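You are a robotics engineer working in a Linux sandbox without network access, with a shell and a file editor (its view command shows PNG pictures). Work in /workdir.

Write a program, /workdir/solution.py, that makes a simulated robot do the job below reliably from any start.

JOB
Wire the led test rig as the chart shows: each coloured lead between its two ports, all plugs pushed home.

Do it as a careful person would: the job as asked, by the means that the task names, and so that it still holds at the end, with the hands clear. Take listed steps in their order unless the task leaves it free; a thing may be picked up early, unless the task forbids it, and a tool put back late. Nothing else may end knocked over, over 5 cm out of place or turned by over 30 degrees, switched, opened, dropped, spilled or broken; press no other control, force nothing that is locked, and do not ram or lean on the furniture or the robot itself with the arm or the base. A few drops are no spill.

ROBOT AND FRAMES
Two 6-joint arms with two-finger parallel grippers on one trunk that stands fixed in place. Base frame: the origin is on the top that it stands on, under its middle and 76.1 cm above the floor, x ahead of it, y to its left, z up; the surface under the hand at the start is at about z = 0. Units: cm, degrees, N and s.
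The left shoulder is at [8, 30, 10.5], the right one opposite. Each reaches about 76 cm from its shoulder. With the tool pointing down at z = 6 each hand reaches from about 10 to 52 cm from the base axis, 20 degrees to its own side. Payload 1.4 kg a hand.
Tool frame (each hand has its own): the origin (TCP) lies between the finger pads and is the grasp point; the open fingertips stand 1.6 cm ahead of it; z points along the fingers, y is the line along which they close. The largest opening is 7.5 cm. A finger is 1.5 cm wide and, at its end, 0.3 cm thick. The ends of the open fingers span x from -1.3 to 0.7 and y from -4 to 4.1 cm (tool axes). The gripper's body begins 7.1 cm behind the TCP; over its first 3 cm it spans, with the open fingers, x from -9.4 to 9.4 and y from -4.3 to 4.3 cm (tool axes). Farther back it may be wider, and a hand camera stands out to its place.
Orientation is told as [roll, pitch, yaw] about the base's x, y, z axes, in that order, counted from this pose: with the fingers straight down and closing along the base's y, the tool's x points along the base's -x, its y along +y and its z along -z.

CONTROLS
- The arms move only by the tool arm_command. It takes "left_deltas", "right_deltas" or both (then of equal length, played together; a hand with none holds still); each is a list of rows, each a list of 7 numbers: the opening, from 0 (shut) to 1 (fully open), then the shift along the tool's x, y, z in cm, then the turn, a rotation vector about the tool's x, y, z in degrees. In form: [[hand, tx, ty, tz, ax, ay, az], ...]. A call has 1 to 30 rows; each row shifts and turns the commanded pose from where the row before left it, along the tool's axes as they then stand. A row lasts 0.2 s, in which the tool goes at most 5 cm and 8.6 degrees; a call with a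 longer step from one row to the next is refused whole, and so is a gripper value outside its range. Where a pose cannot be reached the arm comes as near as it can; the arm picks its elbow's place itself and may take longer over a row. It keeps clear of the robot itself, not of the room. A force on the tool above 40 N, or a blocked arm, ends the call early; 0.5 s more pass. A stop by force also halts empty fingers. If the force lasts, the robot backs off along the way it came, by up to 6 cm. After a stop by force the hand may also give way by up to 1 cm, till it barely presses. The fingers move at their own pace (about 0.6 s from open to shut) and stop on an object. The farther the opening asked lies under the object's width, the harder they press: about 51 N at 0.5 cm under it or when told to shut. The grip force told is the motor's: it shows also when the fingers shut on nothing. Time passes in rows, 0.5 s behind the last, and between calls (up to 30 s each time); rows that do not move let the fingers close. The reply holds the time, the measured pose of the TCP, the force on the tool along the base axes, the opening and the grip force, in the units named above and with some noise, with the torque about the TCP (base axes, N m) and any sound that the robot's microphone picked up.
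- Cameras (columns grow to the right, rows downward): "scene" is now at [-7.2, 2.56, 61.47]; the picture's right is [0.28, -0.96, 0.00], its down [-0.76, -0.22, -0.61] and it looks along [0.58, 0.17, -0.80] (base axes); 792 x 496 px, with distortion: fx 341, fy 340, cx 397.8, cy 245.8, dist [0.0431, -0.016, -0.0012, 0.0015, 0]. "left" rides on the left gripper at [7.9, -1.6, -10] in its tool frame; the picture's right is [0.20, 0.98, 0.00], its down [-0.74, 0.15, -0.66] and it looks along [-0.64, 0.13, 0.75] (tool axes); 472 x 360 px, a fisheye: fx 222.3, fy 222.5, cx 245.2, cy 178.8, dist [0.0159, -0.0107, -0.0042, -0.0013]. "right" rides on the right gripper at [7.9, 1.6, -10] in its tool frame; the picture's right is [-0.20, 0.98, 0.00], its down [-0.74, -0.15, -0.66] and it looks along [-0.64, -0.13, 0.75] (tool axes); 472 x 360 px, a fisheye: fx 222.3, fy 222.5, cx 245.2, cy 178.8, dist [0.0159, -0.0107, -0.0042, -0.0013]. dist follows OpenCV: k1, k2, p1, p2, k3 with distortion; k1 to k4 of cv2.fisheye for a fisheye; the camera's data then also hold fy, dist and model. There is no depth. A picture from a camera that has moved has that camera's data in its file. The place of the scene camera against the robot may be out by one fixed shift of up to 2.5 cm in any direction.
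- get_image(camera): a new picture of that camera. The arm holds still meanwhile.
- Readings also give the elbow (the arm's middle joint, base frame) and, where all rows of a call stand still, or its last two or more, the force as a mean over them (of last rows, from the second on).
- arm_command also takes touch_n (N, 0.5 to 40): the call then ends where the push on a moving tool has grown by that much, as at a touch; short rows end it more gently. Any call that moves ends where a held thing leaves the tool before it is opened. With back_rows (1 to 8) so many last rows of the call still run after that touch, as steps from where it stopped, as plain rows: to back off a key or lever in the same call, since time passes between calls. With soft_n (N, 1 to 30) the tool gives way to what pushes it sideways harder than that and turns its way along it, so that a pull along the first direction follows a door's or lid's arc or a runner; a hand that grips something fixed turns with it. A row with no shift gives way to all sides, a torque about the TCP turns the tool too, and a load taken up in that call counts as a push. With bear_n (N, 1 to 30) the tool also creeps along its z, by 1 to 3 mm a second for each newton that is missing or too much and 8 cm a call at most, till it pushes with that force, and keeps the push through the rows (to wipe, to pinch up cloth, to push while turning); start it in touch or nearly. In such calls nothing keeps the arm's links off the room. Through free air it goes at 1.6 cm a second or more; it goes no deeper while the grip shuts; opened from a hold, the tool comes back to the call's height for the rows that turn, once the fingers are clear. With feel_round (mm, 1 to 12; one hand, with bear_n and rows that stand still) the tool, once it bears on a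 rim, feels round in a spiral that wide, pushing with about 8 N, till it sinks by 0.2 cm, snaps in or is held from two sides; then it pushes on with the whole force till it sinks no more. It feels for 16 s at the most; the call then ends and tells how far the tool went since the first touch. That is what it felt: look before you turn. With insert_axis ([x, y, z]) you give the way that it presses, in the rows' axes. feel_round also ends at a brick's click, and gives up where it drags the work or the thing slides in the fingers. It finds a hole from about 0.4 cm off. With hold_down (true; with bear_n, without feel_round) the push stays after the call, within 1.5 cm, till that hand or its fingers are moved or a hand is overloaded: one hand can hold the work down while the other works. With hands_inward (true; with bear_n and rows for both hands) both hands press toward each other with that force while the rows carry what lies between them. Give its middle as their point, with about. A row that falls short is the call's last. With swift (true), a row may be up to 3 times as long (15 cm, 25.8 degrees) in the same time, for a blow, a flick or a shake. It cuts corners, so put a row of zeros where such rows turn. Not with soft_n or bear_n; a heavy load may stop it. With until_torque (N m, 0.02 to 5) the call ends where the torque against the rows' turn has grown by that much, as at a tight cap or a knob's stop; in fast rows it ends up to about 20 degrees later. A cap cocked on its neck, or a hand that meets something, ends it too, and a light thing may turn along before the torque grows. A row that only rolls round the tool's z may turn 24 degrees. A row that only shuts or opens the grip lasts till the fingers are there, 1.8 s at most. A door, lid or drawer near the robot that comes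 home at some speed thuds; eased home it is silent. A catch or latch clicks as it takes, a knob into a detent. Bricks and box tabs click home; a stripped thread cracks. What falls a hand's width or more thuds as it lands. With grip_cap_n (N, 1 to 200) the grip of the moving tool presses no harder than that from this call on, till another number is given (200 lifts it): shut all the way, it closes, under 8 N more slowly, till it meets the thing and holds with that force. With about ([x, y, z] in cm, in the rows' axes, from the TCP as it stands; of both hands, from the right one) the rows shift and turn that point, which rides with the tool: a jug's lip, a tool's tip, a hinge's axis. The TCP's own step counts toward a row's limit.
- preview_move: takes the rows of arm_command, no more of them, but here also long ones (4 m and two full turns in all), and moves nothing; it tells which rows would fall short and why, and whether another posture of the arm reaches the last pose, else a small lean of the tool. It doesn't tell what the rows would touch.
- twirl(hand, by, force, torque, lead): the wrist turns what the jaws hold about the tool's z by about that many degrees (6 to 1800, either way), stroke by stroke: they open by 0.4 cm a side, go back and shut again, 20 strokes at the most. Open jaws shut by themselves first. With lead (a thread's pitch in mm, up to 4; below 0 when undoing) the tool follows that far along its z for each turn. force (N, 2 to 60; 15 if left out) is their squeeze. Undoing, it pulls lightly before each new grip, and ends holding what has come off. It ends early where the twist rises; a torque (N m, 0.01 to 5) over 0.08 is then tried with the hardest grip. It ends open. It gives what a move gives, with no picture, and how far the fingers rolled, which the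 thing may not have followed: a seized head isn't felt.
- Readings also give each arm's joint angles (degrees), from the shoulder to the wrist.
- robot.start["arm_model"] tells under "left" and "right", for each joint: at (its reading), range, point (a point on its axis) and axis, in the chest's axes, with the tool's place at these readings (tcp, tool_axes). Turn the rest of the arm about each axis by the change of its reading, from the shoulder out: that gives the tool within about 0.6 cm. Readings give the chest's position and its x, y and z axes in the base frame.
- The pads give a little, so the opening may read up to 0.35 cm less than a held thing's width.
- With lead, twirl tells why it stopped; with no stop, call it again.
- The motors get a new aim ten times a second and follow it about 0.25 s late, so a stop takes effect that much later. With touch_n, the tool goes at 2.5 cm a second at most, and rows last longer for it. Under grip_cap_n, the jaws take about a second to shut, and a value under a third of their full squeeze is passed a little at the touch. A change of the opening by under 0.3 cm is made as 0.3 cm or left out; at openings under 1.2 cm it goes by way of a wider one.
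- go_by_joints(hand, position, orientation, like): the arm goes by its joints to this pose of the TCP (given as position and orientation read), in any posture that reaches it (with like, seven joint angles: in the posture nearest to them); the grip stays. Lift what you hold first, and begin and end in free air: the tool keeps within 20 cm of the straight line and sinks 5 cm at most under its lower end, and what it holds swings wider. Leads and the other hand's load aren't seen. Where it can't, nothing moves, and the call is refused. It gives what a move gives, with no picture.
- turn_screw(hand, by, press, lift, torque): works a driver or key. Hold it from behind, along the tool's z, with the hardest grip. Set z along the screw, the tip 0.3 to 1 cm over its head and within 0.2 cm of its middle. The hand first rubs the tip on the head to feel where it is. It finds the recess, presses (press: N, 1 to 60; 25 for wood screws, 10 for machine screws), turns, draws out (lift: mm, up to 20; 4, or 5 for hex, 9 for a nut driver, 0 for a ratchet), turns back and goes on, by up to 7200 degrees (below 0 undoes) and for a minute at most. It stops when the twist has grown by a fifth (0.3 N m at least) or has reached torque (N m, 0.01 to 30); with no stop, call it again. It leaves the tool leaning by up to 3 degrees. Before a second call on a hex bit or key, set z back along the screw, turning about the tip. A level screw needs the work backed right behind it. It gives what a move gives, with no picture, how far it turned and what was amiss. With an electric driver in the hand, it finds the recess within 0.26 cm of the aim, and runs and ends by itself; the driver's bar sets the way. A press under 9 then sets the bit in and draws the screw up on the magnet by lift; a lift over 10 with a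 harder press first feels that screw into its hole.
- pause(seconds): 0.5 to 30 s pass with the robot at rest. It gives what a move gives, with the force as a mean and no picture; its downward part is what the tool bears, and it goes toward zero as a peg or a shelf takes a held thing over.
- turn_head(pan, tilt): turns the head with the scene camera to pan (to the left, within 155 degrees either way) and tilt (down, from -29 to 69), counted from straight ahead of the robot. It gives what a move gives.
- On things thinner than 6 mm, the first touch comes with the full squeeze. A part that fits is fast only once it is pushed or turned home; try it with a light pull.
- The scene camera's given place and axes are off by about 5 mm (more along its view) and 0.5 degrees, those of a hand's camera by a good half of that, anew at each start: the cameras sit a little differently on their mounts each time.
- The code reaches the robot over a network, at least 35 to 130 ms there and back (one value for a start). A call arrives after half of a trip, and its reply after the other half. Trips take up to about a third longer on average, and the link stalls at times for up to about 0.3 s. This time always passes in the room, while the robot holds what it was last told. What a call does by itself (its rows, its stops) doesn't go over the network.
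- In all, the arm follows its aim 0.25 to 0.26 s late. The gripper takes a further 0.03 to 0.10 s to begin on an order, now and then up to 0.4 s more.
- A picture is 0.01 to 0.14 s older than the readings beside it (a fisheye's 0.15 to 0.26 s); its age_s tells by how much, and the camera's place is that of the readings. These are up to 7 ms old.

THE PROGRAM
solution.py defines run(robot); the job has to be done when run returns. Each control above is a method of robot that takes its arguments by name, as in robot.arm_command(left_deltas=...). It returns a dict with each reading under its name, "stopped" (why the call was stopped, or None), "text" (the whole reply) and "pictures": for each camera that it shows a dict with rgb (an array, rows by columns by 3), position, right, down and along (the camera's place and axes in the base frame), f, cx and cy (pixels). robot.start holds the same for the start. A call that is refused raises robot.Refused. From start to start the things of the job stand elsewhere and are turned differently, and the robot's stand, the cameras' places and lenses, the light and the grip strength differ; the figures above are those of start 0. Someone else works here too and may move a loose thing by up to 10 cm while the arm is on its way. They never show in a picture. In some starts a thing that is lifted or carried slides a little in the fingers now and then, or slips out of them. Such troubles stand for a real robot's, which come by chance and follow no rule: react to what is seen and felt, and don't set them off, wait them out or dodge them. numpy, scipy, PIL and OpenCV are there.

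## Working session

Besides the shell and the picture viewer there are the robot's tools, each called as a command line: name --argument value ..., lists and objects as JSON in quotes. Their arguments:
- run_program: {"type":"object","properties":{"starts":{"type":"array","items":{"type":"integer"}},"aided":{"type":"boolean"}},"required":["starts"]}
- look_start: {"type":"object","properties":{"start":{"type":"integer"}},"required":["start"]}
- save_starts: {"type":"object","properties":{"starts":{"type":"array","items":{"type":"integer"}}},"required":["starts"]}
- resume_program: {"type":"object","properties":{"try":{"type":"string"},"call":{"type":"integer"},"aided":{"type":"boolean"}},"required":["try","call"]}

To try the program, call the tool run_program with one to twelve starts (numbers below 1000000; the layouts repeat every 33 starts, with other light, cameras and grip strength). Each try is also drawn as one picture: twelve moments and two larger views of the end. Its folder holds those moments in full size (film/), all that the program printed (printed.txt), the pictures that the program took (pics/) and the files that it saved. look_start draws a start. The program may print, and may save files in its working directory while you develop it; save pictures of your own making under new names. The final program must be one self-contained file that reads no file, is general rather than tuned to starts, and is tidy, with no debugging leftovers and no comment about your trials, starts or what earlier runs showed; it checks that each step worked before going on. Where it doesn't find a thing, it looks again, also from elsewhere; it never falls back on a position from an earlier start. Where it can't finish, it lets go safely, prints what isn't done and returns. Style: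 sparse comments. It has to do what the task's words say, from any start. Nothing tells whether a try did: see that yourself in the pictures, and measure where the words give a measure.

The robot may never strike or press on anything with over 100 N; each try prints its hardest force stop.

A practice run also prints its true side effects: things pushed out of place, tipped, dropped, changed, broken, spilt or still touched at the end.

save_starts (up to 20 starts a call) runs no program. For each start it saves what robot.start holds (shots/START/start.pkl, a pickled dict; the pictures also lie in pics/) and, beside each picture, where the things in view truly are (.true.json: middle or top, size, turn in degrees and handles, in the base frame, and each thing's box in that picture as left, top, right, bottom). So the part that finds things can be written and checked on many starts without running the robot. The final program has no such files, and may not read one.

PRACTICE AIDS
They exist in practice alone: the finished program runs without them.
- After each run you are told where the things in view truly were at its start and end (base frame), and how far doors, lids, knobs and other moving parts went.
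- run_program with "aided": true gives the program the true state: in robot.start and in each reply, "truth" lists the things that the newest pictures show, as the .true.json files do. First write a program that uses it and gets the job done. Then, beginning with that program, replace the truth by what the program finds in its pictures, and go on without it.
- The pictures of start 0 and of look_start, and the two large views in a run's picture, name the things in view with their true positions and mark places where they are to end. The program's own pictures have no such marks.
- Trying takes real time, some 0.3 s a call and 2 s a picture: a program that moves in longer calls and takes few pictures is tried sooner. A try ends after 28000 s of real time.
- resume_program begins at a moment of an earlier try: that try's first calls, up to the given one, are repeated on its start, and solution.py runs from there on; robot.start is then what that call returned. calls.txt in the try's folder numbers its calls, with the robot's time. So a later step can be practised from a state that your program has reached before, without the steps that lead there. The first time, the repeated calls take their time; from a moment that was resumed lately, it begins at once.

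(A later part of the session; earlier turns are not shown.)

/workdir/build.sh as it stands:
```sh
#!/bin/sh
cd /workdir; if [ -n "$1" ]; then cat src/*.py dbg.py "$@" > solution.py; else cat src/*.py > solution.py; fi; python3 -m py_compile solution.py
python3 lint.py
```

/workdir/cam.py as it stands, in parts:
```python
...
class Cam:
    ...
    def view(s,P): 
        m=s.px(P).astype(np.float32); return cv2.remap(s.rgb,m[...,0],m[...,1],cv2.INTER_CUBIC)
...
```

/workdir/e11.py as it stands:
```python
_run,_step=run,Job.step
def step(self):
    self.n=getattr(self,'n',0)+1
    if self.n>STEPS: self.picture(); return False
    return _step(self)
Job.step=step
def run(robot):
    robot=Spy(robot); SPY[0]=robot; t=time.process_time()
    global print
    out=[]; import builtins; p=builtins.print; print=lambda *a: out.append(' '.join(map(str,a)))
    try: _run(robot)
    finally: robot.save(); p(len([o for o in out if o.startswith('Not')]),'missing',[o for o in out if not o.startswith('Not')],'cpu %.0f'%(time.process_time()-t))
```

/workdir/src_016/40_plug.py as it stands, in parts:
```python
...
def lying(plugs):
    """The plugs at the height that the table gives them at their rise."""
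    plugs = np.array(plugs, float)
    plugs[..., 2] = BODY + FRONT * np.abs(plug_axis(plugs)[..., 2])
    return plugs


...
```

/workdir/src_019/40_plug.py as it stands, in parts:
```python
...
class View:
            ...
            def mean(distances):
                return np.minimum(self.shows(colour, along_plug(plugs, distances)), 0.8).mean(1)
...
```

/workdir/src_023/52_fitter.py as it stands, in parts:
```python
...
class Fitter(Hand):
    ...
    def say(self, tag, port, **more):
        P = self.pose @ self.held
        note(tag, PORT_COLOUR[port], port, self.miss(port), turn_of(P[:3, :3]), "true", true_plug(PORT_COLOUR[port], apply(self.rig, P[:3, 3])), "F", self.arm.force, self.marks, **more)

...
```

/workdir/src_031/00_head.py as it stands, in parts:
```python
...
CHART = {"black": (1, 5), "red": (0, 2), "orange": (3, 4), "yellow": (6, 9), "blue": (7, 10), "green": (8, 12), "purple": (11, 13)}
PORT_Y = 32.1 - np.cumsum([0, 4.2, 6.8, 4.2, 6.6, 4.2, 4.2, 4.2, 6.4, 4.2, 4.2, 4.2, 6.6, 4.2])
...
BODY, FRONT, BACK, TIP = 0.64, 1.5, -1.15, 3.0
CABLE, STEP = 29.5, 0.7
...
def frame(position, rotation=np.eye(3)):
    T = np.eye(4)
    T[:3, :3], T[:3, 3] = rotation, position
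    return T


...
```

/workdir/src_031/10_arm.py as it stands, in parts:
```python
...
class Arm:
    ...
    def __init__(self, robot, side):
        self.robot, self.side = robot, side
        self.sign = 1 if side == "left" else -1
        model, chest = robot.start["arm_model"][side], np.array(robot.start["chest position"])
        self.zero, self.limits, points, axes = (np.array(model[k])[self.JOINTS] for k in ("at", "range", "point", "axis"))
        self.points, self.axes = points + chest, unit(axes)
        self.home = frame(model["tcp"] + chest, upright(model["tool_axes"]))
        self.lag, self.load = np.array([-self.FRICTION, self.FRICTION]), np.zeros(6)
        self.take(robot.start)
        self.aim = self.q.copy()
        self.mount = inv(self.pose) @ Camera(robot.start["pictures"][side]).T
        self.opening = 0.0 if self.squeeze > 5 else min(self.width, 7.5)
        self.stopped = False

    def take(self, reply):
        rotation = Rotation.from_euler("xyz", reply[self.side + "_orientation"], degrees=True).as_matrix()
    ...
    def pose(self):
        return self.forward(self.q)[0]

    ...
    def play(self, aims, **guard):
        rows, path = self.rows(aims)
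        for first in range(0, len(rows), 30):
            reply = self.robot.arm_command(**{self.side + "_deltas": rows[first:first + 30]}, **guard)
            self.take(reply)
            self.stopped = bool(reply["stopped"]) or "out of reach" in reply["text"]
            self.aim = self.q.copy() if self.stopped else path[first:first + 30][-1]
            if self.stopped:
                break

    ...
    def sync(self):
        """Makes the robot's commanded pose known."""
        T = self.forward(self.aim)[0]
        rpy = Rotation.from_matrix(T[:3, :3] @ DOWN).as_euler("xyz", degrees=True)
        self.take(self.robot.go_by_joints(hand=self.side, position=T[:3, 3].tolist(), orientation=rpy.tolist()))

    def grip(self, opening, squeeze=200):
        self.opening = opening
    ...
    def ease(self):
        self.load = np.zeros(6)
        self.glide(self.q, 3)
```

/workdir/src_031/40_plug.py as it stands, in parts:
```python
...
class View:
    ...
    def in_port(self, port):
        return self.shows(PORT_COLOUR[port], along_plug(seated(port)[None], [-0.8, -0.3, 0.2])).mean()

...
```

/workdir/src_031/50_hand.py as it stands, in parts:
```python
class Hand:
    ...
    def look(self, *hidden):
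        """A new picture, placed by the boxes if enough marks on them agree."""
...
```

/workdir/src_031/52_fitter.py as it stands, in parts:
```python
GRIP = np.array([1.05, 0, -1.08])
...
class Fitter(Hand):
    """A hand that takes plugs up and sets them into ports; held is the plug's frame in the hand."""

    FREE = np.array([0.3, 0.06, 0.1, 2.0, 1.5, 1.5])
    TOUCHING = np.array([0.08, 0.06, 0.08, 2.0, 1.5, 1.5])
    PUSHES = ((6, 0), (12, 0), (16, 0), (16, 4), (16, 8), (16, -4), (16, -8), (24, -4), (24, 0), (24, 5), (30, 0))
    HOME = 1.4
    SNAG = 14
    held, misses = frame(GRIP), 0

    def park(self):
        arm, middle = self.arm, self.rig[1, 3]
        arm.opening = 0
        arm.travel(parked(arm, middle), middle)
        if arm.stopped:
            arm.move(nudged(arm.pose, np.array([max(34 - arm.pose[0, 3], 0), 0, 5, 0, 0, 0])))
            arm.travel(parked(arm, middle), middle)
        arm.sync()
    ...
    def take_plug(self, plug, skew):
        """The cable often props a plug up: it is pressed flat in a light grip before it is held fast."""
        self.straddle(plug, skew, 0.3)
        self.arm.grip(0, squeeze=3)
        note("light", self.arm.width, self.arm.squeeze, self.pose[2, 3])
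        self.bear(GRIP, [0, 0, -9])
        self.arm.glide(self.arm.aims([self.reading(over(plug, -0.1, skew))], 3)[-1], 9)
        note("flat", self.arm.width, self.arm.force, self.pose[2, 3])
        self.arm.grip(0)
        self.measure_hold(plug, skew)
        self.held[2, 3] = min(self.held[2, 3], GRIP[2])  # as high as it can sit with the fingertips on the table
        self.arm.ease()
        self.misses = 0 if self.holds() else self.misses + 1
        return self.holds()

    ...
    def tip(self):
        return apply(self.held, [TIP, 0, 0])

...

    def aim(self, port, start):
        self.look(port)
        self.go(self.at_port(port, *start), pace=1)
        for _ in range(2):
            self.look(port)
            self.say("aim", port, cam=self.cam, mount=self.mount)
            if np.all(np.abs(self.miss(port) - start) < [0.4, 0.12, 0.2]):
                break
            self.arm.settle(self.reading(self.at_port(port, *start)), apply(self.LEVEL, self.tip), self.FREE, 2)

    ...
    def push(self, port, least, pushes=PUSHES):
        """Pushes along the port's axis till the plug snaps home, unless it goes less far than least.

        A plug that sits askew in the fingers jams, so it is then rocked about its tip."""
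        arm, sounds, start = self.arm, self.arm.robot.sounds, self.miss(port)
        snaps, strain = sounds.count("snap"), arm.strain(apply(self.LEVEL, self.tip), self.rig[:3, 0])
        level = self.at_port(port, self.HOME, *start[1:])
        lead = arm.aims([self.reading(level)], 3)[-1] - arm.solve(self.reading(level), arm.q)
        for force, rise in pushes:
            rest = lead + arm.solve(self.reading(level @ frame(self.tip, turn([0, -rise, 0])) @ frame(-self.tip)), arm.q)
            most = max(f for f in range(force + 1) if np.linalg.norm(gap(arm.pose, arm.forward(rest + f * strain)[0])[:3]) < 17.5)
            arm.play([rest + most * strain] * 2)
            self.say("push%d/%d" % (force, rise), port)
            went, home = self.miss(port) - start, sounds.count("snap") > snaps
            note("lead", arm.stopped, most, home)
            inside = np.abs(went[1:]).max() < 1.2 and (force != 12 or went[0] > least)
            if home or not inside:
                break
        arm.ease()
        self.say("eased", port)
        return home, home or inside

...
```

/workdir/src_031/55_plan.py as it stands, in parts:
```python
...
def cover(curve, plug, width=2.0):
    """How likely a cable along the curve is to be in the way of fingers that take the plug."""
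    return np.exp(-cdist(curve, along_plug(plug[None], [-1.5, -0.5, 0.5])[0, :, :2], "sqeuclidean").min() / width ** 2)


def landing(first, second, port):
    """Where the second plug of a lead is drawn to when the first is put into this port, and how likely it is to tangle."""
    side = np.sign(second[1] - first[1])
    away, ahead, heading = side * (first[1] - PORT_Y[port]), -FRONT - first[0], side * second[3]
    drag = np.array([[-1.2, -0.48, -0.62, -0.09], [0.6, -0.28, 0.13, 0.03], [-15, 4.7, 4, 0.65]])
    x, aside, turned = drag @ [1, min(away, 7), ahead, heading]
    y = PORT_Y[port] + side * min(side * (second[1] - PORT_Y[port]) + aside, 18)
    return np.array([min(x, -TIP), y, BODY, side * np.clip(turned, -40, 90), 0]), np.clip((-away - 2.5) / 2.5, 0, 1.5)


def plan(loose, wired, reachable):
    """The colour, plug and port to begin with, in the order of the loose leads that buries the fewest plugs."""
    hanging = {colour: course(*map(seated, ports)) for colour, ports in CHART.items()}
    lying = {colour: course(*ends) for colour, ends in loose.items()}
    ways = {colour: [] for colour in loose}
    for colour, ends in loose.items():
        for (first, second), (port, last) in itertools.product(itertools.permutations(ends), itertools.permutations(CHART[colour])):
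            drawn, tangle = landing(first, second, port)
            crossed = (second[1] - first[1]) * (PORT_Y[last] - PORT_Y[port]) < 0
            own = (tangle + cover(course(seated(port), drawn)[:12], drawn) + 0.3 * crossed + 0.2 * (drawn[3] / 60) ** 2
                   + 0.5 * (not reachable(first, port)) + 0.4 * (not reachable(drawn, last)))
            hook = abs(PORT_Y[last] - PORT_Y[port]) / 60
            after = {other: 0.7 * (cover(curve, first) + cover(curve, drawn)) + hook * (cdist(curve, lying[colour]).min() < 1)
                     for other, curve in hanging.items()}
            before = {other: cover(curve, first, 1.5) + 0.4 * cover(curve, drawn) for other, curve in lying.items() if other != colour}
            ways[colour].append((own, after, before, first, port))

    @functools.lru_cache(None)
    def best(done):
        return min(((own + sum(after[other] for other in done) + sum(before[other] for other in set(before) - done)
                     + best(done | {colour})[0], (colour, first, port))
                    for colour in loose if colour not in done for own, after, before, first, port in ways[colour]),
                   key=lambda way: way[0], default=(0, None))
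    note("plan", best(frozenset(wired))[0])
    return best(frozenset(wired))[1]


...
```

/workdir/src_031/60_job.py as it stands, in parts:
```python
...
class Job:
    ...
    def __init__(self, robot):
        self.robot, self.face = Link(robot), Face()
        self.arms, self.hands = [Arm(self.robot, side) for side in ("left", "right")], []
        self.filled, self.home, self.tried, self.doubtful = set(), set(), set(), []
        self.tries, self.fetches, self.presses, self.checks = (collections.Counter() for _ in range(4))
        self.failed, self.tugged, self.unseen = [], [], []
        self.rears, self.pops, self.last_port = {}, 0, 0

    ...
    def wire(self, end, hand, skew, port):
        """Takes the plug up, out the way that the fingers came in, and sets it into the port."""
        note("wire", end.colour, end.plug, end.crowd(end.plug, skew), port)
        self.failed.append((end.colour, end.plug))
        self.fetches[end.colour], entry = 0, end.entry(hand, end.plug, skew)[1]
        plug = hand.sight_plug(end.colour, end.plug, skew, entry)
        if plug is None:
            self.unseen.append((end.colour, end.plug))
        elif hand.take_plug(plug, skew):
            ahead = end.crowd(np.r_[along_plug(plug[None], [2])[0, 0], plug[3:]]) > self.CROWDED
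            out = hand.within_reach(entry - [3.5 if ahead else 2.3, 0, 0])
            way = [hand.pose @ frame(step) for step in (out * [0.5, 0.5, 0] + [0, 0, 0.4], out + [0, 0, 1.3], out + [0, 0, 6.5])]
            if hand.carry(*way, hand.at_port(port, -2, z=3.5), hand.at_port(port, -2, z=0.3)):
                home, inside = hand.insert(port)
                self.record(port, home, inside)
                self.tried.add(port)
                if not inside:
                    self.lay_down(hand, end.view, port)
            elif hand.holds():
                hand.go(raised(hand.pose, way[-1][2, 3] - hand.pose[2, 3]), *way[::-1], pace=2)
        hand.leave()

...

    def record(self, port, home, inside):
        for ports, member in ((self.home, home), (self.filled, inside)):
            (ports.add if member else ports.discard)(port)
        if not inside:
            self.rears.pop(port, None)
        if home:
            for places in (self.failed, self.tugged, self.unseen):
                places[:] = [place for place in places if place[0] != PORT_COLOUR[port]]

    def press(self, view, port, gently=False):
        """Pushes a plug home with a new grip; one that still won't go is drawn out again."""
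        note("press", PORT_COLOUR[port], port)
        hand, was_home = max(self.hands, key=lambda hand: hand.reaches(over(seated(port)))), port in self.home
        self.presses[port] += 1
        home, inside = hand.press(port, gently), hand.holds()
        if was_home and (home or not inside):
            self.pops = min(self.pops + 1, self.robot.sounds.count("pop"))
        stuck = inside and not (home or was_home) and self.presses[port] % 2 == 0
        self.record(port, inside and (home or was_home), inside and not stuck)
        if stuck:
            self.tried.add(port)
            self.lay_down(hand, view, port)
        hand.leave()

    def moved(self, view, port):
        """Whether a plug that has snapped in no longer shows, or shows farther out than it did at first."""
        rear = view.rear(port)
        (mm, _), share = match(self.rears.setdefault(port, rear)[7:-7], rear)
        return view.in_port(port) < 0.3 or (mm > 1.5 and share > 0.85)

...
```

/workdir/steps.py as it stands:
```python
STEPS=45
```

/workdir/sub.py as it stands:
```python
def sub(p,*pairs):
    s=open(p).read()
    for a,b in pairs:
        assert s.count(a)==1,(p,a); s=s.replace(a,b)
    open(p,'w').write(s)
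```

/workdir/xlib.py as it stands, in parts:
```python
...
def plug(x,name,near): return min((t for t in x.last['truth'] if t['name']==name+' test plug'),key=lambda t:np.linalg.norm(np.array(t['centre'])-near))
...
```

```bash
cd /workdir && python3 t28.py > v/plan_old.txt; python3 - <<'E'
from sub import sub
sub('src/10_arm.py',
("""        self.stopped = False

    def take(""","""        self.stopped = self.adrift = False

    def take("""),
("""            self.aim = self.q.copy() if self.stopped else path[first:first + 30][-1]
""","""            self.aim = self.q.copy() if self.stopped else path[first:first + 30][-1]
            self.adrift |= self.stopped
"""),
("""        \"\"\"Makes the robot's commanded pose known.\"\"\"
""","""        \"\"\"Makes the robot's commanded pose known again; a stop leaves it adrift.\"\"\"
"""),
("""position=T[:3, 3].tolist(), orientation=rpy.tolist()))
""","""position=T[:3, 3].tolist(), orientation=rpy.tolist()))
        self.adrift = False
"""))
sub('src/52_fitter.py',
("""    def aim(self, port, start):
        self.look(port)""","""    def aim(self, port, start):
        if self.arm.adrift:
            self.arm.sync()
        self.look(port)"""),
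("""    held, misses = frame(GRIP), 0
""","""    held, misses, cramped = frame(GRIP), 0, False
"""),
("""        A plug that sits askew in the fingers jams, so it is then rocked about its tip.\"\"\"""",
"""        A plug that sits askew in the fingers jams, so it is then rocked about its tip.
        The push is cramped where the fingers come so near the box that they may have stopped it short.\"\"\""""),
("""        arm.ease()
        self.say("eased", port)""","""        self.cramped = self.pose[0, 3] > -1.8
        arm.ease()
        self.say("eased", port)"""))
sub('src/55_plan.py',
("""def landing(""","""def snare(curve, plug, port):
    \"\"\"How likely a plug taken from inside a hanging lead to a port outside it is to pull that lead tight round itself.\"\"\"
    left, right = curve[[0, -1], 1]
    inside = cv2.pointPolygonTest(np.float32(curve), (min(plug[0], -2), plug[1]), False) > 0
    return 2 * ((left - right) / CABLE) ** 4 if inside and not right < PORT_Y[port] < left else 0


def landing("""),
("""            after = {other: 0.7 * (cover(curve, first) + cover(curve, drawn)) + hook * (cdist(curve, lying[colour]).min() < 1)
                     for other, curve in hanging.items()}""","""            after = {other: 0.7 * (cover(curve, first) + cover(curve, drawn)) + hook * (cdist(curve, lying[colour]).min() < 1)
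                     + snare(curve, first, port) + snare(curve, drawn, last) for other, curve in hanging.items()}"""))
sub('src/60_job.py',
("""        self.filled, self.home, self.tried, self.doubtful = set(), set(), set(), []""",
"""        self.filled, self.home, self.short, self.tried, self.doubtful = set(), set(), set(), set(), []"""),
("""                self.record(port, home, inside)
""","""                self.record(port, home, inside, hand.cramped)
"""),
("""    def record(self, port, home, inside):
        for ports, member in ((self.home, home), (self.filled, inside)):
            (ports.add if member else ports.discard)(port)
        if not inside:
            self.rears.pop(port, None)""","""    def record(self, port, home, inside, cramped):
        if not inside or port in self.short:
            self.rears.pop(port, None)
        for ports, member in ((self.home, home), (self.filled, inside), (self.short, home and cramped)):
            (ports.add if member else ports.discard)(port)"""),
("""inside and not stuck)
""","""inside and not stuck, hand.cramped)
"""),
("""        \"\"\"Whether a plug that has snapped in no longer shows, or shows farther out than it did at first.\"\"\"""",
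"""        \"\"\"Whether a plug that has snapped in may be short, no longer shows, or shows farther out than it did at first.\"\"\""""),
("""        return view.in_port(port) < 0.3 or (mm > 1.5 and share > 0.85)""","""        return port in self.short or view.in_port(port) < 0.3 or (mm > 1 and share > 0.85)"""))
E
python3 t28.py > v/plan_new.txt; diff v/plan_old.txt v/plan_new.txt
```

```text
1,2c1,2
< 0  purL11[3.0] greL8 bluR10 redL0 oraR4 blaR5 yelR9 bla[np.float64(1.24), np.float64(1.2), np.float64(0.79)]
< 1  redL0[3.0] oraL3 bluR10 blaR1 yelR9 greL8 purL11 bla[np.float64(1.21), np.float64(1.12), np.float64(0.81)]
---
> 0  purL11[3.2] greL8 bluR10 redL0 oraR4 blaR5 yelR9 bla[np.float64(1.24), np.float64(1.2), np.float64(0.79)]
> 1  redL0[3.1] oraL3 bluR10 blaR1 yelR9 greL8 purL11 bla[np.float64(1.21), np.float64(1.12), np.float64(0.81)]
5,6c5,6
< 4  redR2[3.5] oraL3 yelR9 purR13 greR12 bluL7 blaR1
< 5  redR2[3.2] oraR4 yelR9 greL8 bluR10 blaL1 purL11 bla[np.float64(1.2), np.float64(1.11), np.float64(0.94)]
---
> 4  redR2[3.6] oraL3 yelR9 purR13 greR12 bluL7 blaR1
> 5  redR2[3.3] oraR4 yelR9 greL8 bluR10 blaL1 purL11 bla[np.float64(1.2), np.float64(1.11), np.float64(0.94)]
10c10
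< 9  purR13[2.6] bluR10 oraR4 blaR1 redR2 yelL6 greR12
---
> 9  redR2[3.1] purR13 bluR10 oraR4 blaR1 yelL6 greR12
12c12
< 11  bluR10[4.2] redL0 oraR4 blaL1 yelL6 greL8 purR13 bla[np.float64(1.25), np.float64(1.22), np.float64(0.8)]
---
> 11  bluR10[4.4] redL0 oraR4 blaL1 yelL6 greL8 purR13 bla[np.float64(1.25), np.float64(1.22), np.float64(0.8)]
14,17c14,17
< 13  redL0[3.1] yelL6 greR12 bluR10 oraL3 blaR5 purL11 bla[np.float64(1.24), np.float64(1.23), np.float64(0.82)]
< 14  greR12[3.9] bluR10 oraL3 yelR9 blaR1 redR2 purL11 bla[np.float64(1.22), np.float64(1.17), np.float64(0.85)]
< 15  oraR4[3.1] purR13 greR12 yelR9 bluR10 blaR5 redR2 bla[np.float64(1.28), np.float64(1.25), np.float64(0.83)]
< 16  yelR9[3.0] greR12 bluR7 oraR4 redL0 blaL1 purL11 bla[np.float64(1.2), np.float64(1.12), np.float64(0.93)]
---
> 13  redL0[3.2] yelL6 greR12 bluR7 oraL3 blaR5 purL11 bla[np.float64(1.24), np.float64(1.23), np.float64(0.82)]
> 14  redR2[4.0] greR12 bluR10 oraL3 yelR9 blaR1 purL11 bla[np.float64(1.22), np.float64(1.17), np.float64(0.85)]
> 15  redR2[3.2] oraR4 purR13 greR12 bluR10 blaR1 yelL6 bla[np.float64(1.28), np.float64(1.25), np.float64(0.83)]
> 16  yelR9[3.0] greR12 purL11 bluR7 oraR4 redL0 blaL1 bla[np.float64(1.2), np.float64(1.12), np.float64(0.93)]
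19,21c19,21
< 18  purR13[3.1] bluR10 oraR4 blaR1 redR2 yelL6 greR12 bla[np.float64(1.23), np.float64(1.19), np.float64(0.84)]
< 19  purL11[2.4] greR12 bluR10 oraR4 yelR9 blaR5 redL2 bla[np.float64(1.13), np.float64(1.1), np.float64(0.77)]
< 20  bluR10[2.2] blaR1 redR2 oraR4 yelR9 greL8 purL11 bla[np.float64(1.3), np.float64(1.29), np.float64(0.95)]
---
> 18  yelR9[3.4] purR13 greR12 redR2 bluR7 oraR4 blaR1 bla[np.float64(1.23), np.float64(1.19), np.float64(0.84)]
> 19  purL11[2.9] greR12 bluR10 oraR4 yelR9 blaR5 redL0 bla[np.float64(1.13), np.float64(1.1), np.float64(0.77)]
> 20  redR2[2.6] bluR10 oraR4 blaR1 yelR9 greL8 purL11 bla[np.float64(1.3), np.float64(1.29), np.float64(0.95)]
23c23
< 22  oraR4[3.7] bluR10 blaL1 yelR9 redL2 greL8 purL11 bla[np.float64(1.2), np.float64(0.81), np.float64(0.78)]
---
> 22  oraR4[4.2] bluR10 blaL1 redL0 yelR9 greL8 purL11 bla[np.float64(1.2), np.float64(0.81), np.float64(0.78)]
25,28c25,28
< 24  bluR10[2.7] blaR1 redL2 oraR4 yelL6 greL8 purL11 bla[np.float64(1.25), np.float64(1.2), np.float64(0.76)]
< 25  redR2[3.4] oraL3 yelR9 greR12 purL11 bluL7 blaR1 bla[np.float64(1.3), np.float64(1.28), np.float64(0.88)]
< 26  redL0[2.7] oraL3 purR13 bluR10 blaR5 yelL6 greL8 bla[np.float64(1.24), np.float64(1.22), np.float64(0.8)]
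< 27  yelL6[3.7] greL8 purR13 bluR7 oraR4 blaR5 redR2 bla[np.float64(1.21), np.float64(1.2), np.float64(0.89)]
---
> 24  redL0[3.0] bluR10 oraR4 blaR1 yelL6 greL8 purL11 bla[np.float64(1.25), np.float64(1.2), np.float64(0.76)]
> 25  yelR9[3.4] greR12 purL11 bluR7 redR2 oraL3 blaR1 bla[np.float64(1.3), np.float64(1.28), np.float64(0.88)]
> 26  redL0[2.9] oraL3 purR13 bluR10 blaR5 yelL6 greL8 bla[np.float64(1.24), np.float64(1.22), np.float64(0.8)]
> 27  redR2[3.8] yelL6 greL8 purR13 bluR7 oraR4 blaR1 bla[np.float64(1.21), np.float64(1.2), np.float64(0.89)]
30,33c30,33
< 29  bluR10[2.5] redL2 oraR4 yelR9 blaR5 greL8 purL11 bla[np.float64(1.01), np.float64(0.99), np.float64(0.8)]
< 30  redL0[3.8] oraR4 purR13 bluR10 blaR1 yelL6 greL8 bla[np.float64(1.15), np.float64(1.13), np.float64(0.8)]
< 31  purR13[3.2] yelL6 greR12 bluR7 blaR1 redL0 oraL3 bla[np.float64(1.19), np.float64(1.17), np.float64(0.79)]
< 32  oraR4[4.4] purR13 greL8 bluR10 blaR5 redL2 yelL6 bla[np.float64(1.25), np.float64(1.22), np.float64(0.82)]
---
> 29  bluR10[2.6] redL2 oraR4 blaR5 yelR9 greL8 purL11 bla[np.float64(1.01), np.float64(0.99), np.float64(0.8)]
> 30  purR13[3.9] redL0 oraR4 bluR10 blaR1 yelL6 greL8 bla[np.float64(1.15), np.float64(1.13), np.float64(0.8)]
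> 31  redL0[3.5] purR13 yelL6 greR12 bluR7 oraL3 blaR1 bla[np.float64(1.19), np.float64(1.17), np.float64(0.79)]
> 32  oraR4[4.6] purR13 greL8 bluR10 yelL6 blaR5 redL0 bla[np.float64(1.25), np.float64(1.22), np.float64(0.82)]
```

```bash
cd /workdir && cat > a39.py <<'E'
from off import *
import re
def nums(t): return [float(x) for x in re.findall(r'-?\d+\.?\d*',t)]
st=collections.defaultdict(list)
for run in sys.argv[1].split(','):
  for f in sorted(glob.glob(f'runs/{run}*/notes.txt')):
    leads={}; cur=None
    for l in open(f):
        w=l.split(); tag=w[2]; br=re.findall(r'\[(.*?)\]',l)
        if tag=='shown':
            filled=set(map(int,nums(br[1])))
        if tag in('wire','tug'):
            c=w[3]; cur=leads.setdefault(c,dict(f=f.split('/')[1],acts=0,feels=0,first=None,B=None)); cur['acts']+=1
            mine=filled&set(CHART[c])
            if len(mine)==1 and cur['first'] is None:
                p=nums(br[0]); near=tuple(o[:3] for o,ps in CHART.items() if o!=c and set(ps)<=filled and (ps[0]<CHART[c][0]<ps[1] or ps[0]<CHART[c][1]<ps[1] or CHART[c][0]<ps[0]<CHART[c][1]) and o!='orange')
                cur['first']=min(mine); cur['B']=p; st[(c,min(mine),'L' if p[1]>PORT_Y[min(mine)] else 'R',near)].append(cur)
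        if tag=='felt' and cur: cur['feels']+=1
for k,v in sorted(st.items()):
    print(k,len(v),'acts %.1f max %d feels %.1f'%(np.mean([c['acts'] for c in v]),max(c['acts'] for c in v),np.mean([c['feels'] for c in v])),[(c['f'][9:],c['acts'],np.round(c['B'])[[0,1,3]].astype(int).tolist()) for c in v if c['acts']>=5])
E
python3 a39.py 021,023,024,026,030,031
```

```text
('black', 1, 'L', ()) 10 acts 2.0 max 2 feels 2.2 []
('black', 1, 'L', ('red',)) 17 acts 3.5 max 9 feels 2.1 [('43', 7, [-9, 31, 33]), ('56', 5, [-5, 32, 22]), ('2005', 9, [-7, 36, 28]), ('5006', 9, [-5, 32, 22])]
('black', 1, 'R', ('red',)) 8 acts 4.5 max 8 feels 2.6 [('58', 8, [-4, 23, 6]), ('5013', 8, [-18, 19, -88])]
('black', 5, 'L', ()) 10 acts 2.0 max 2 feels 2.0 []
('black', 5, 'L', ('red',)) 23 acts 2.1 max 3 feels 2.1 []
('blue', 7, 'L', ('yel',)) 1 acts 4.0 max 4 feels 2.0 []
('blue', 7, 'L', ('yel', 'gre')) 31 acts 2.4 max 5 feels 2.5 [('1013', 5, [-6, 6, 24])]
('blue', 7, 'R', ('yel',)) 1 acts 2.0 max 2 feels 2.0 []
('blue', 10, 'L', ()) 19 acts 2.4 max 8 feels 2.4 [('5006', 8, [-9, 2, 52])]
('blue', 10, 'L', ('gre',)) 13 acts 2.0 max 2 feels 2.1 []
('blue', 10, 'L', ('yel', 'gre')) 3 acts 3.7 max 4 feels 2.0 []
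('green', 8, 'R', ('pur',)) 5 acts 2.0 max 2 feels 2.2 []
('green', 8, 'R', ('yel',)) 10 acts 2.0 max 2 feels 2.0 []
('green', 8, 'R', ('yel', 'blu')) 10 acts 2.0 max 2 feels 2.0 []
('green', 8, 'R', ('yel', 'blu', 'pur')) 2 acts 7.5 max 10 feels 2.0 [('37', 5, [-13, -22, -59]), ('51', 10, [-18, -24, -73])]
('green', 8, 'R', ('yel', 'pur')) 2 acts 2.0 max 2 feels 2.0 []
('green', 12, 'L', ()) 2 acts 2.0 max 2 feels 2.0 []
('green', 12, 'L', ('blu', 'pur')) 1 acts 8.0 max 8 feels 2.0 [('5006', 8, [-11, -16, 48])]
('green', 12, 'L', ('pur',)) 6 acts 2.0 max 2 feels 2.2 []
('green', 12, 'L', ('yel',)) 18 acts 2.7 max 14 feels 2.2 [('5019', 14, [-5, -16, -38])]
('green', 12, 'L', ('yel', 'blu', 'pur')) 7 acts 2.4 max 4 feels 2.0 []
('green', 12, 'L', ('yel', 'pur')) 5 acts 2.0 max 2 feels 2.0 []
('orange', 3, 'R', ()) 19 acts 2.2 max 4 feels 2.0 []
('orange', 3, 'R', ('bla',)) 3 acts 2.0 max 2 feels 3.0 []
('orange', 4, 'L', ()) 43 acts 2.1 max 5 feels 2.1 [('5011', 5, [-5, 19, -33])]
('orange', 4, 'L', ('bla',)) 3 acts 2.0 max 2 feels 2.3 []
('purple', 11, 'R', ()) 5 acts 2.0 max 2 feels 2.0 []
('purple', 11, 'R', ('gre',)) 32 acts 2.1 max 4 feels 2.6 []
('purple', 13, 'L', ()) 24 acts 2.0 max 3 feels 2.0 []
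('purple', 13, 'L', ('gre',)) 7 acts 3.1 max 5 feels 2.9 [('47', 5, [-11, -21, 36])]
('red', 0, 'R', ()) 20 acts 2.5 max 4 feels 2.0 []
('red', 0, 'R', ('bla',)) 6 acts 2.8 max 5 feels 2.0 [('118', 5, [-16, 13, -97])]
('red', 2, 'L', ()) 25 acts 2.2 max 6 feels 2.0 [('5013', 6, [-9, 28, 41])]
('red', 2, 'L', ('bla',)) 8 acts 3.6 max 9 feels 5.2 [('5005', 9, [-3, 23, -19]), ('5031', 5, [-4, 25, -2])]
('red', 2, 'R', ()) 3 acts 2.0 max 2 feels 2.0 []
('red', 2, 'R', ('bla',)) 6 acts 4.7 max 9 feels 2.0 [('42', 6, [-3, 20, -23]), ('3012', 9, [-13, -10, -104])]
('yellow', 6, 'R', ()) 9 acts 2.0 max 2 feels 2.1 []
('yellow', 6, 'R', ('blu',)) 8 acts 2.4 max 5 feels 2.0 [('3012', 5, [-4, -15, -31])]
('yellow', 6, 'R', ('blu', 'gre')) 3 acts 2.7 max 4 feels 3.0 []
('yellow', 9, 'L', ()) 27 acts 2.0 max 3 feels 2.1 []
('yellow', 9, 'L', ('blu',)) 10 acts 2.0 max 2 feels 2.1 []
('yellow', 9, 'L', ('blu', 'gre')) 11 acts 3.6 max 10 feels 2.4 [('5006', 10, [-13, -8, -1])]
```

```bash
cd /workdir && python3 - <<'E'
from sub import sub
sub('src/55_plan.py',
("""                     + snare(curve, first, port) + snare(curve, drawn, last) for other, curve in hanging.items()}""",
"""                     + 0.6 * cover(curve[[0, 1, -2, -1]], drawn) + snare(curve, first, port) + snare(curve, drawn, last)
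                     for other, curve in hanging.items()}"""))
E
python3 t28.py | sed 's/ bla\[np.*//' > v/plan_new2.txt; sed 's/ bla\[np.*//' v/plan_new.txt | paste - v/plan_new2.txt | column -t -s$'\t'
```

```text
bash: column: command not found
```

```bash
cd /workdir && python3 t28.py | sed 's/ bla\[np.*//' > v/plan_new2.txt; sed 's/ bla\[np.*//' v/plan_new.txt | paste - v/plan_new2.txt
```

```text
0  purL11[3.2] greL8 bluR10 redL0 oraR4 blaR5 yelR9	0  purL11[3.2] greL8 bluR10 redL0 oraR4 blaR5 yelR9
1  redL0[3.1] oraL3 bluR10 blaR1 yelR9 greL8 purL11	1  redL0[3.2] oraL3 bluR10 blaR1 yelR9 greL8 purL11
2  redR2[2.3] oraR4 yelR9 greL8 purL11 bluR7 blaL1	2  redR2[2.5] oraR4 bluR10 blaL1 yelR9 greL8 purL11
3  redL0[2.5] yelR9 purR13 greR12 bluR7 oraR4 blaR1	3  redL0[2.5] yelR9 purR13 greR12 bluR7 oraR4 blaR1
4  redR2[3.6] oraL3 yelR9 purR13 greR12 bluL7 blaR1	4  redR2[3.7] oraL3 yelR9 purR13 greR12 bluR7 blaR1
5  redR2[3.3] oraR4 yelR9 greL8 bluR10 blaL1 purL11	5  redR2[3.5] oraR4 yelR9 greL8 bluR10 blaL1 purL11
6  redR2[2.6] yelR9 greL8 purL11 bluR7 oraL3 blaR1	6  redR2[2.7] yelR9 greL8 purL11 bluR7 oraL3 blaR1
7  redL0[1.9] purL11 greR12 bluR10 oraL3 yelR9 blaR5	7  redL0[1.9] purL11 greR12 bluR10 oraL3 yelR9 blaR5
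8  redR2[2.9] oraR4 yelL6 greR12 purL11 bluR7 blaR1	8  redR2[2.9] oraR4 yelL6 greR12 bluR7 blaR1 purL11
9  redR2[3.1] purR13 bluR10 oraR4 blaR1 yelL6 greR12	9  redR2[3.1] purR13 bluR10 oraR4 blaR1 yelL6 greR12
10  redR2[2.2] greR12 bluR10 oraL3 blaR1 purL11	10  redR2[2.2] greR12 bluR10 oraL3 blaR1 purL11
11  bluR10[4.4] redL0 oraR4 blaL1 yelL6 greL8 purR13	11  bluR10[4.6] redL0 oraR4 blaL1 yelL6 greL8 purL11
12  redR2[2.6] oraR4 yelL6 greR12 purL11 bluR7 blaR5	12  redR2[2.6] oraR4 yelL6 greR12 purL11 bluR7 blaR5
13  redL0[3.2] yelL6 greR12 bluR7 oraL3 blaR5 purL11	13  redL0[3.2] yelL6 greR12 bluR10 oraL3 blaR5 purL11
14  redR2[4.0] greR12 bluR10 oraL3 yelR9 blaR1 purL11	14  redR2[4.0] greR12 bluR10 oraL3 yelR9 blaR1 purL11
15  redR2[3.2] oraR4 purR13 greR12 bluR10 blaR1 yelL6	15  redR2[3.2] oraR4 purR13 greR12 bluR10 blaR1 yelL6
16  yelR9[3.0] greR12 purL11 bluR7 oraR4 redL0 blaL1	16  yelR9[3.0] greR12 bluR7 oraR4 redL0 blaL1 purL11
17  redR2[2.7] oraL3 yelR9 greL8 bluR7 blaR5 purL11	17  redR2[2.8] oraL3 yelR9 greL8 bluR7 blaR5 purL11
18  yelR9[3.4] purR13 greR12 redR2 bluR7 oraR4 blaR1	18  redR2[3.4] purR13 bluR10 oraR4 blaR1 yelL6 greR12
19  purL11[2.9] greR12 bluR10 oraR4 yelR9 blaR5 redL0	19  purL11[2.9] greR12 bluR10 oraR4 yelR9 blaR5 redL0
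20  redR2[2.6] bluR10 oraR4 blaR1 yelR9 greL8 purL11	20  redR2[2.6] bluR10 oraR4 blaR1 yelR9 greL8 purL11
21  redR2[3.4] oraR4 yelR9 greR12 bluR7 blaR1 purL11	21  redR2[3.4] oraR4 yelR9 greR12 bluR7 blaR1 purL11
22  oraR4[4.2] bluR10 blaL1 redL0 yelR9 greL8 purL11	22  oraR4[4.2] bluR10 blaL1 redL0 yelR9 greL8 purL11
23  redR2[3.6] yelR9 purR13 greR12 bluR7 oraR4 blaR1	23  redR2[3.6] yelR9 purR13 greR12 bluR7 oraR4 blaR1
24  redL0[3.0] bluR10 oraR4 blaR1 yelL6 greL8 purL11	24  redL0[3.0] bluR10 oraR4 blaR1 yelL6 greL8 purL11
25  yelR9[3.4] greR12 purL11 bluR7 redR2 oraL3 blaR1	25  redR2[3.5] oraL3 yelR9 greR12 bluL7 blaR1 purL11
26  redL0[2.9] oraL3 purR13 bluR10 blaR5 yelL6 greL8	26  redL0[2.9] oraL3 purR13 bluR10 yelL6 blaR5 greL8
27  redR2[3.8] yelL6 greL8 purR13 bluR7 oraR4 blaR1	27  redR2[3.9] yelL6 greL8 purR13 bluR7 oraR4 blaR1
28  redL0[2.1] yelR9 greR12 bluR7 oraR4 blaR5 purL11	28  yelR9[2.4] greR12 purL11 redL0 bluR7 oraR4 blaR5
29  bluR10[2.6] redL2 oraR4 blaR5 yelR9 greL8 purL11	29  bluR10[2.7] redL2 oraR4 blaR5 yelR9 greL8 purL11
30  purR13[3.9] redL0 oraR4 bluR10 blaR1 yelL6 greL8	30  purR13[3.9] redL0 oraR4 bluR10 blaR1 yelL6 greL8
31  redL0[3.5] purR13 yelL6 greR12 bluR7 oraL3 blaR1	31  redL0[3.7] purR13 greR12 bluR10 oraL3 blaR1 yelL6
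32  oraR4[4.6] purR13 greL8 bluR10 yelL6 blaR5 redL0	32  oraR4[4.6] purR13 greL8 bluR10 blaR5 redL0 yelL6
```

```bash
cd /workdir && cat > a40.py <<'E'
from off import *
import re
def nums(t): return [float(x) for x in re.findall(r'-?\d+\.?\d*',t)]
C=sys.argv[2]; out=[]
for run in sys.argv[1].split(','):
  for f in sorted(glob.glob(f'runs/{run}*/notes.txt')):
    cur=None; acts=0
    for l in open(f):
        w=l.split(); tag=w[2]; br=re.findall(r'\[(.*?)\]',l)
        if tag=='shown': filled=set(map(int,nums(br[1])))
        if tag=='loose' and w[3]==C: ends=[np.array(nums(b)) for b in br[:2]]
        if tag in('wire','tug') and w[3]==C:
            mine=filled&set(CHART[C]); p=np.array(nums(br[0]))
            if not mine and tag=='wire' and len(ends)==2:
                q=max(ends,key=lambda e:np.hypot(*(e[:2]-p[:2]))); A=(p,np.array([q[0],q[1],BODY,q[2],0]),int(w[-1]),sorted(filled))
            if mine:
                if cur is None: cur=[f.split('/')[1],A,p,0]; out.append(cur)
                cur[3]+=1
for f,(p,q,port,filled),B,n in sorted(out,key=lambda o:(o[1][2],0 in o[1][3],o[2][1])):
    r=lambda v:v[[0,1,3]].round().astype(int).tolist()
    print(f[:3],f[9:].ljust(5),port,'red' if 0 in filled else '   ',r(p),r(q),'pred',r(landing(p,q,port)[0]),'got',r(B),n)
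E
python3 a40.py 021,023,024,026,030,031 black
```

```text
024 119   1     [-11, 27, 10] [-11, 31, 7] pred [-7, 34, 20] got [-8, 35, 34] 1
024 123   1     [-10, 28, 35] [-13, 32, 36] pred [-10, 34, 44] got [-11, 36, 48] 1
023 42    1     [-13, 29, -1] [-13, 34, -1] pred [-9, 35, 35] got [-9, 37, 39] 1
031 5025  1     [-13, 29, 1] [-13, 33, 0] pred [-9, 35, 36] got [-9, 37, 41] 1
026 3012  1     [-13, 29, 0] [-13, 33, -2] pred [-9, 35, 35] got [-10, 37, 43] 1
026 163   1     [-13, 30, 16] [-14, 35, 15] pred [-11, 37, 52] got [-12, 37, 54] 1
023 84    1     [-9, 34, 50] [-16, 37, 69] pred [-15, 39, 88] got [-16, 37, 71] 1
021 51    1     [-10, 34, 52] [-16, 37, 68] pred [-15, 39, 88] got [-16, 37, 68] 1
030 5014  1     [-13, 30, 16] [-14, 35, 17] pred [-11, 37, 53] got [-12, 37, 53] 1
021 47    1     [-15, 30, 13] [-16, 34, 14] pred [-12, 36, 57] got [-13, 38, 60] 1
021 35    1 red [-17, 30, -26] [-15, 26, -21] pred [-11, 23, -50] got [-20, -52, 0] 3
030 5013  1 red [-11, 26, -32] [-19, 19, -45] pred [-12, 17, -62] got [-18, 19, -88] 1
031 5027  1 red [-14, 32, -10] [-14, 28, -13] pred [-8, 24, -23] got [-13, 22, -54] 3
023 44    1 red [-14, 32, -12] [-15, 28, -12] pred [-8, 24, -22] got [-13, 22, -52] 2
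030 5018  1 red [-16, 31, -13] [-15, 27, -9] pred [-9, 24, -35] got [-13, 22, -55] 2
024 115   1 red [-18, 32, 36] [1, -1, 89] pred [-3, 10, 27] got [-7, 23, -8] 1
021 58    1 red [-18, 31, -19] [-16, 36, -17] pred [-11, 37, 51] got [-4, 23, 6] 1
031 5021  1 red [-7, 27, 23] [-8, 24, -12] pred [-6, 23, -22] got [-6, 24, -48] 1
021 43    1 red [-9, 36, 18] [-7, 32, 23] pred [-3, 29, 40] got [-9, 31, 33] 6
031 5006  1 red [-6, 38, -12] [-9, 34, 3] pred [-3, 30, 40] got [-5, 32, 22] 8
021 56    1 red [-6, 38, -12] [-9, 34, 1] pred [-3, 30, 40] got [-5, 32, 22] 4
024 116   1 red [-12, 28, -20] [-11, 32, -4] pred [-7, 34, 22] got [-5, 34, 15] 1
031 5019  1 red [-8, 28, 11] [-9, 32, 11] pred [-6, 34, 18] got [-7, 35, 28] 1
023 36    1 red [-8, 28, 11] [-9, 32, 15] pred [-7, 34, 20] got [-7, 35, 28] 1
026 3006  1 red [-8, 28, 13] [-9, 32, 11] pred [-6, 34, 18] got [-6, 35, 25] 1
023 54    1 red [-5, 30, 25] [-7, 34, 25] pred [-7, 35, 27] got [-6, 35, 23] 1
026 2001  1 red [-5, 30, 24] [-7, 34, 24] pred [-7, 35, 26] got [-6, 35, 25] 1
026 2005  1 red [-18, 30, -36] [-16, 35, -30] pred [-10, 37, 41] got [-7, 36, 28] 1
026 162   1 red [-12, 28, 20] [-14, 32, 20] pred [-10, 34, 40] got [-10, 37, 46] 1
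023 55    1 red [-13, 32, -6] [-13, 36, -7] pred [-10, 37, 44] got [-11, 37, 46] 1
031 5024  1 red [-11, 33, -2] [-10, 37, -11] pred [-9, 37, 40] got [-10, 38, 41] 1
023 41    1 red [-11, 33, -3] [-10, 37, -9] pred [-9, 37, 41] got [-9, 38, 42] 1
024 100   1 red [-12, 34, -24] [-11, 36, -5] pred [-10, 36, 52] got [-10, 38, 81] 1
021 37    1 red [-12, 25, 6] [-16, 35, 40] pred [-10, 39, 39] got [-14, 38, 66] 1
030 5017  1 red [-12, 33, -11] [-10, 40, -3] pred [-10, 40, 51] got [-10, 39, 45] 1
024 118   5     [-12, 29, -30] [-10, 32, -30] pred [-8, 24, 40] got [-10, 29, 60] 1
026 1022  5     [-7, 31, 32] [-9, 35, 32] pred [-11, 24, 59] got [-11, 30, 64] 1
030 5015  5     [-7, 31, 32] [-9, 35, 35] pred [-11, 24, 62] got [-11, 30, 65] 1
024 126   5     [-14, 29, -19] [-13, 34, -18] pred [-11, 24, 57] got [-14, 30, 68] 1
031 5005  5     [-13, 31, -6] [-13, 36, -4] pred [-11, 24, 62] got [-14, 30, 68] 1
030 5010  5     [-14, 29, -19] [-13, 34, -20] pred [-11, 24, 57] got [-13, 30, 70] 1
021 65    5     [-7, 31, 33] [-9, 35, 32] pred [-11, 24, 60] got [-11, 30, 66] 1
030 5005  5     [-13, 31, -6] [-13, 36, -5] pred [-11, 24, 61] got [-14, 30, 69] 1
023 48    5     [-7, 32, -6] [-6, 36, -6] pred [-7, 24, 36] got [-9, 30, 62] 1
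031 5031  5     [-7, 32, -8] [-6, 36, -8] pred [-7, 24, 34] got [-8, 30, 56] 1
030 5012  5 red [-6, 34, -33] [-4, 38, -32] pred [-5, 24, 17] got [-10, 24, 48] 1
026 160   5 red [-5, 35, -14] [-4, 39, -23] pred [-5, 24, 18] got [-8, 27, 59] 1
024 127   5 red [-5, 35, -15] [-4, 39, -22] pred [-5, 24, 19] got [-8, 27, 59] 1
030 5011  5 red [-5, 35, -21] [-4, 39, -24] pred [-5, 24, 18] got [-8, 27, 60] 1
023 62    5 red [-6, 34, -36] [-4, 38, -30] pred [-5, 24, 18] got [-10, 28, 43] 2
030 5006  5 red [-7, 34, -17] [-6, 38, -13] pred [-7, 24, 30] got [-9, 29, 64] 1
024 106   5 red [-5, 28, 5] [-5, 32, 8] pred [-7, 24, 37] got [-4, 29, 52] 1
024 99    5 red [-9, 27, -21] [-8, 31, -20] pred [-8, 24, 36] got [-4, 29, 47] 1
024 112   5 red [-9, 26, -13] [-8, 31, -16] pred [-8, 24, 37] got [-6, 30, 59] 1
026 158   5 red [-9, 27, -20] [-8, 31, -20] pred [-7, 24, 35] got [-4, 30, 46] 1
030 5009  5 red [-9, 26, -21] [-8, 31, -21] pred [-7, 24, 35] got [-4, 30, 47] 1
024 125   5 red [-9, 26, -21] [-8, 31, -20] pred [-7, 24, 35] got [-3, 30, 44] 1
030 5016  5 red [-9, 27, -22] [-8, 31, -23] pred [-7, 24, 34] got [-3, 30, 48] 1
026 1003  5 red [-9, 26, -16] [-8, 31, -16] pred [-8, 24, 37] got [-3, 30, 43] 2
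023 38    5 red [-15, 27, -29] [-14, 31, -24] pred [-11, 24, 57] got [-15, 30, 82] 2
026 1019  5 red [-6, 34, -32] [-4, 38, -35] pred [-4, 24, 15] got [-8, 31, 59] 1
026 1013  5 red [-7, 34, -22] [-6, 38, -14] pred [-7, 24, 30] got [-11, 32, 74] 1
031 1013  5 red [-6, 33, -17] [-6, 38, -14] pred [-6, 24, 28] got [-11, 32, 73] 1
031 5028  5 red [-5, 33, 15] [-5, 38, -4] pred [-6, 24, 28] got [-10, 32, 70] 1
023 39    5 red [-6, 33, -25] [-4, 38, -20] pred [-6, 24, 23] got [-10, 32, 74] 1
031 5022  5 red [-6, 33, -25] [-5, 38, -20] pred [-6, 24, 23] got [-10, 32, 71] 1
023 45    5 red [-5, 33, 14] [-5, 38, -2] pred [-6, 24, 29] got [-9, 32, 70] 1
031 5033  5 red [-12, 28, -20] [-10, 32, -21] pred [-9, 24, 45] got [-7, 34, 73] 1
```

```bash
cd /workdir && ./build.sh steps.py e11.py && rm -rf src_032 && cp -r src src_032
```

```text
unused: ['true_near']
```

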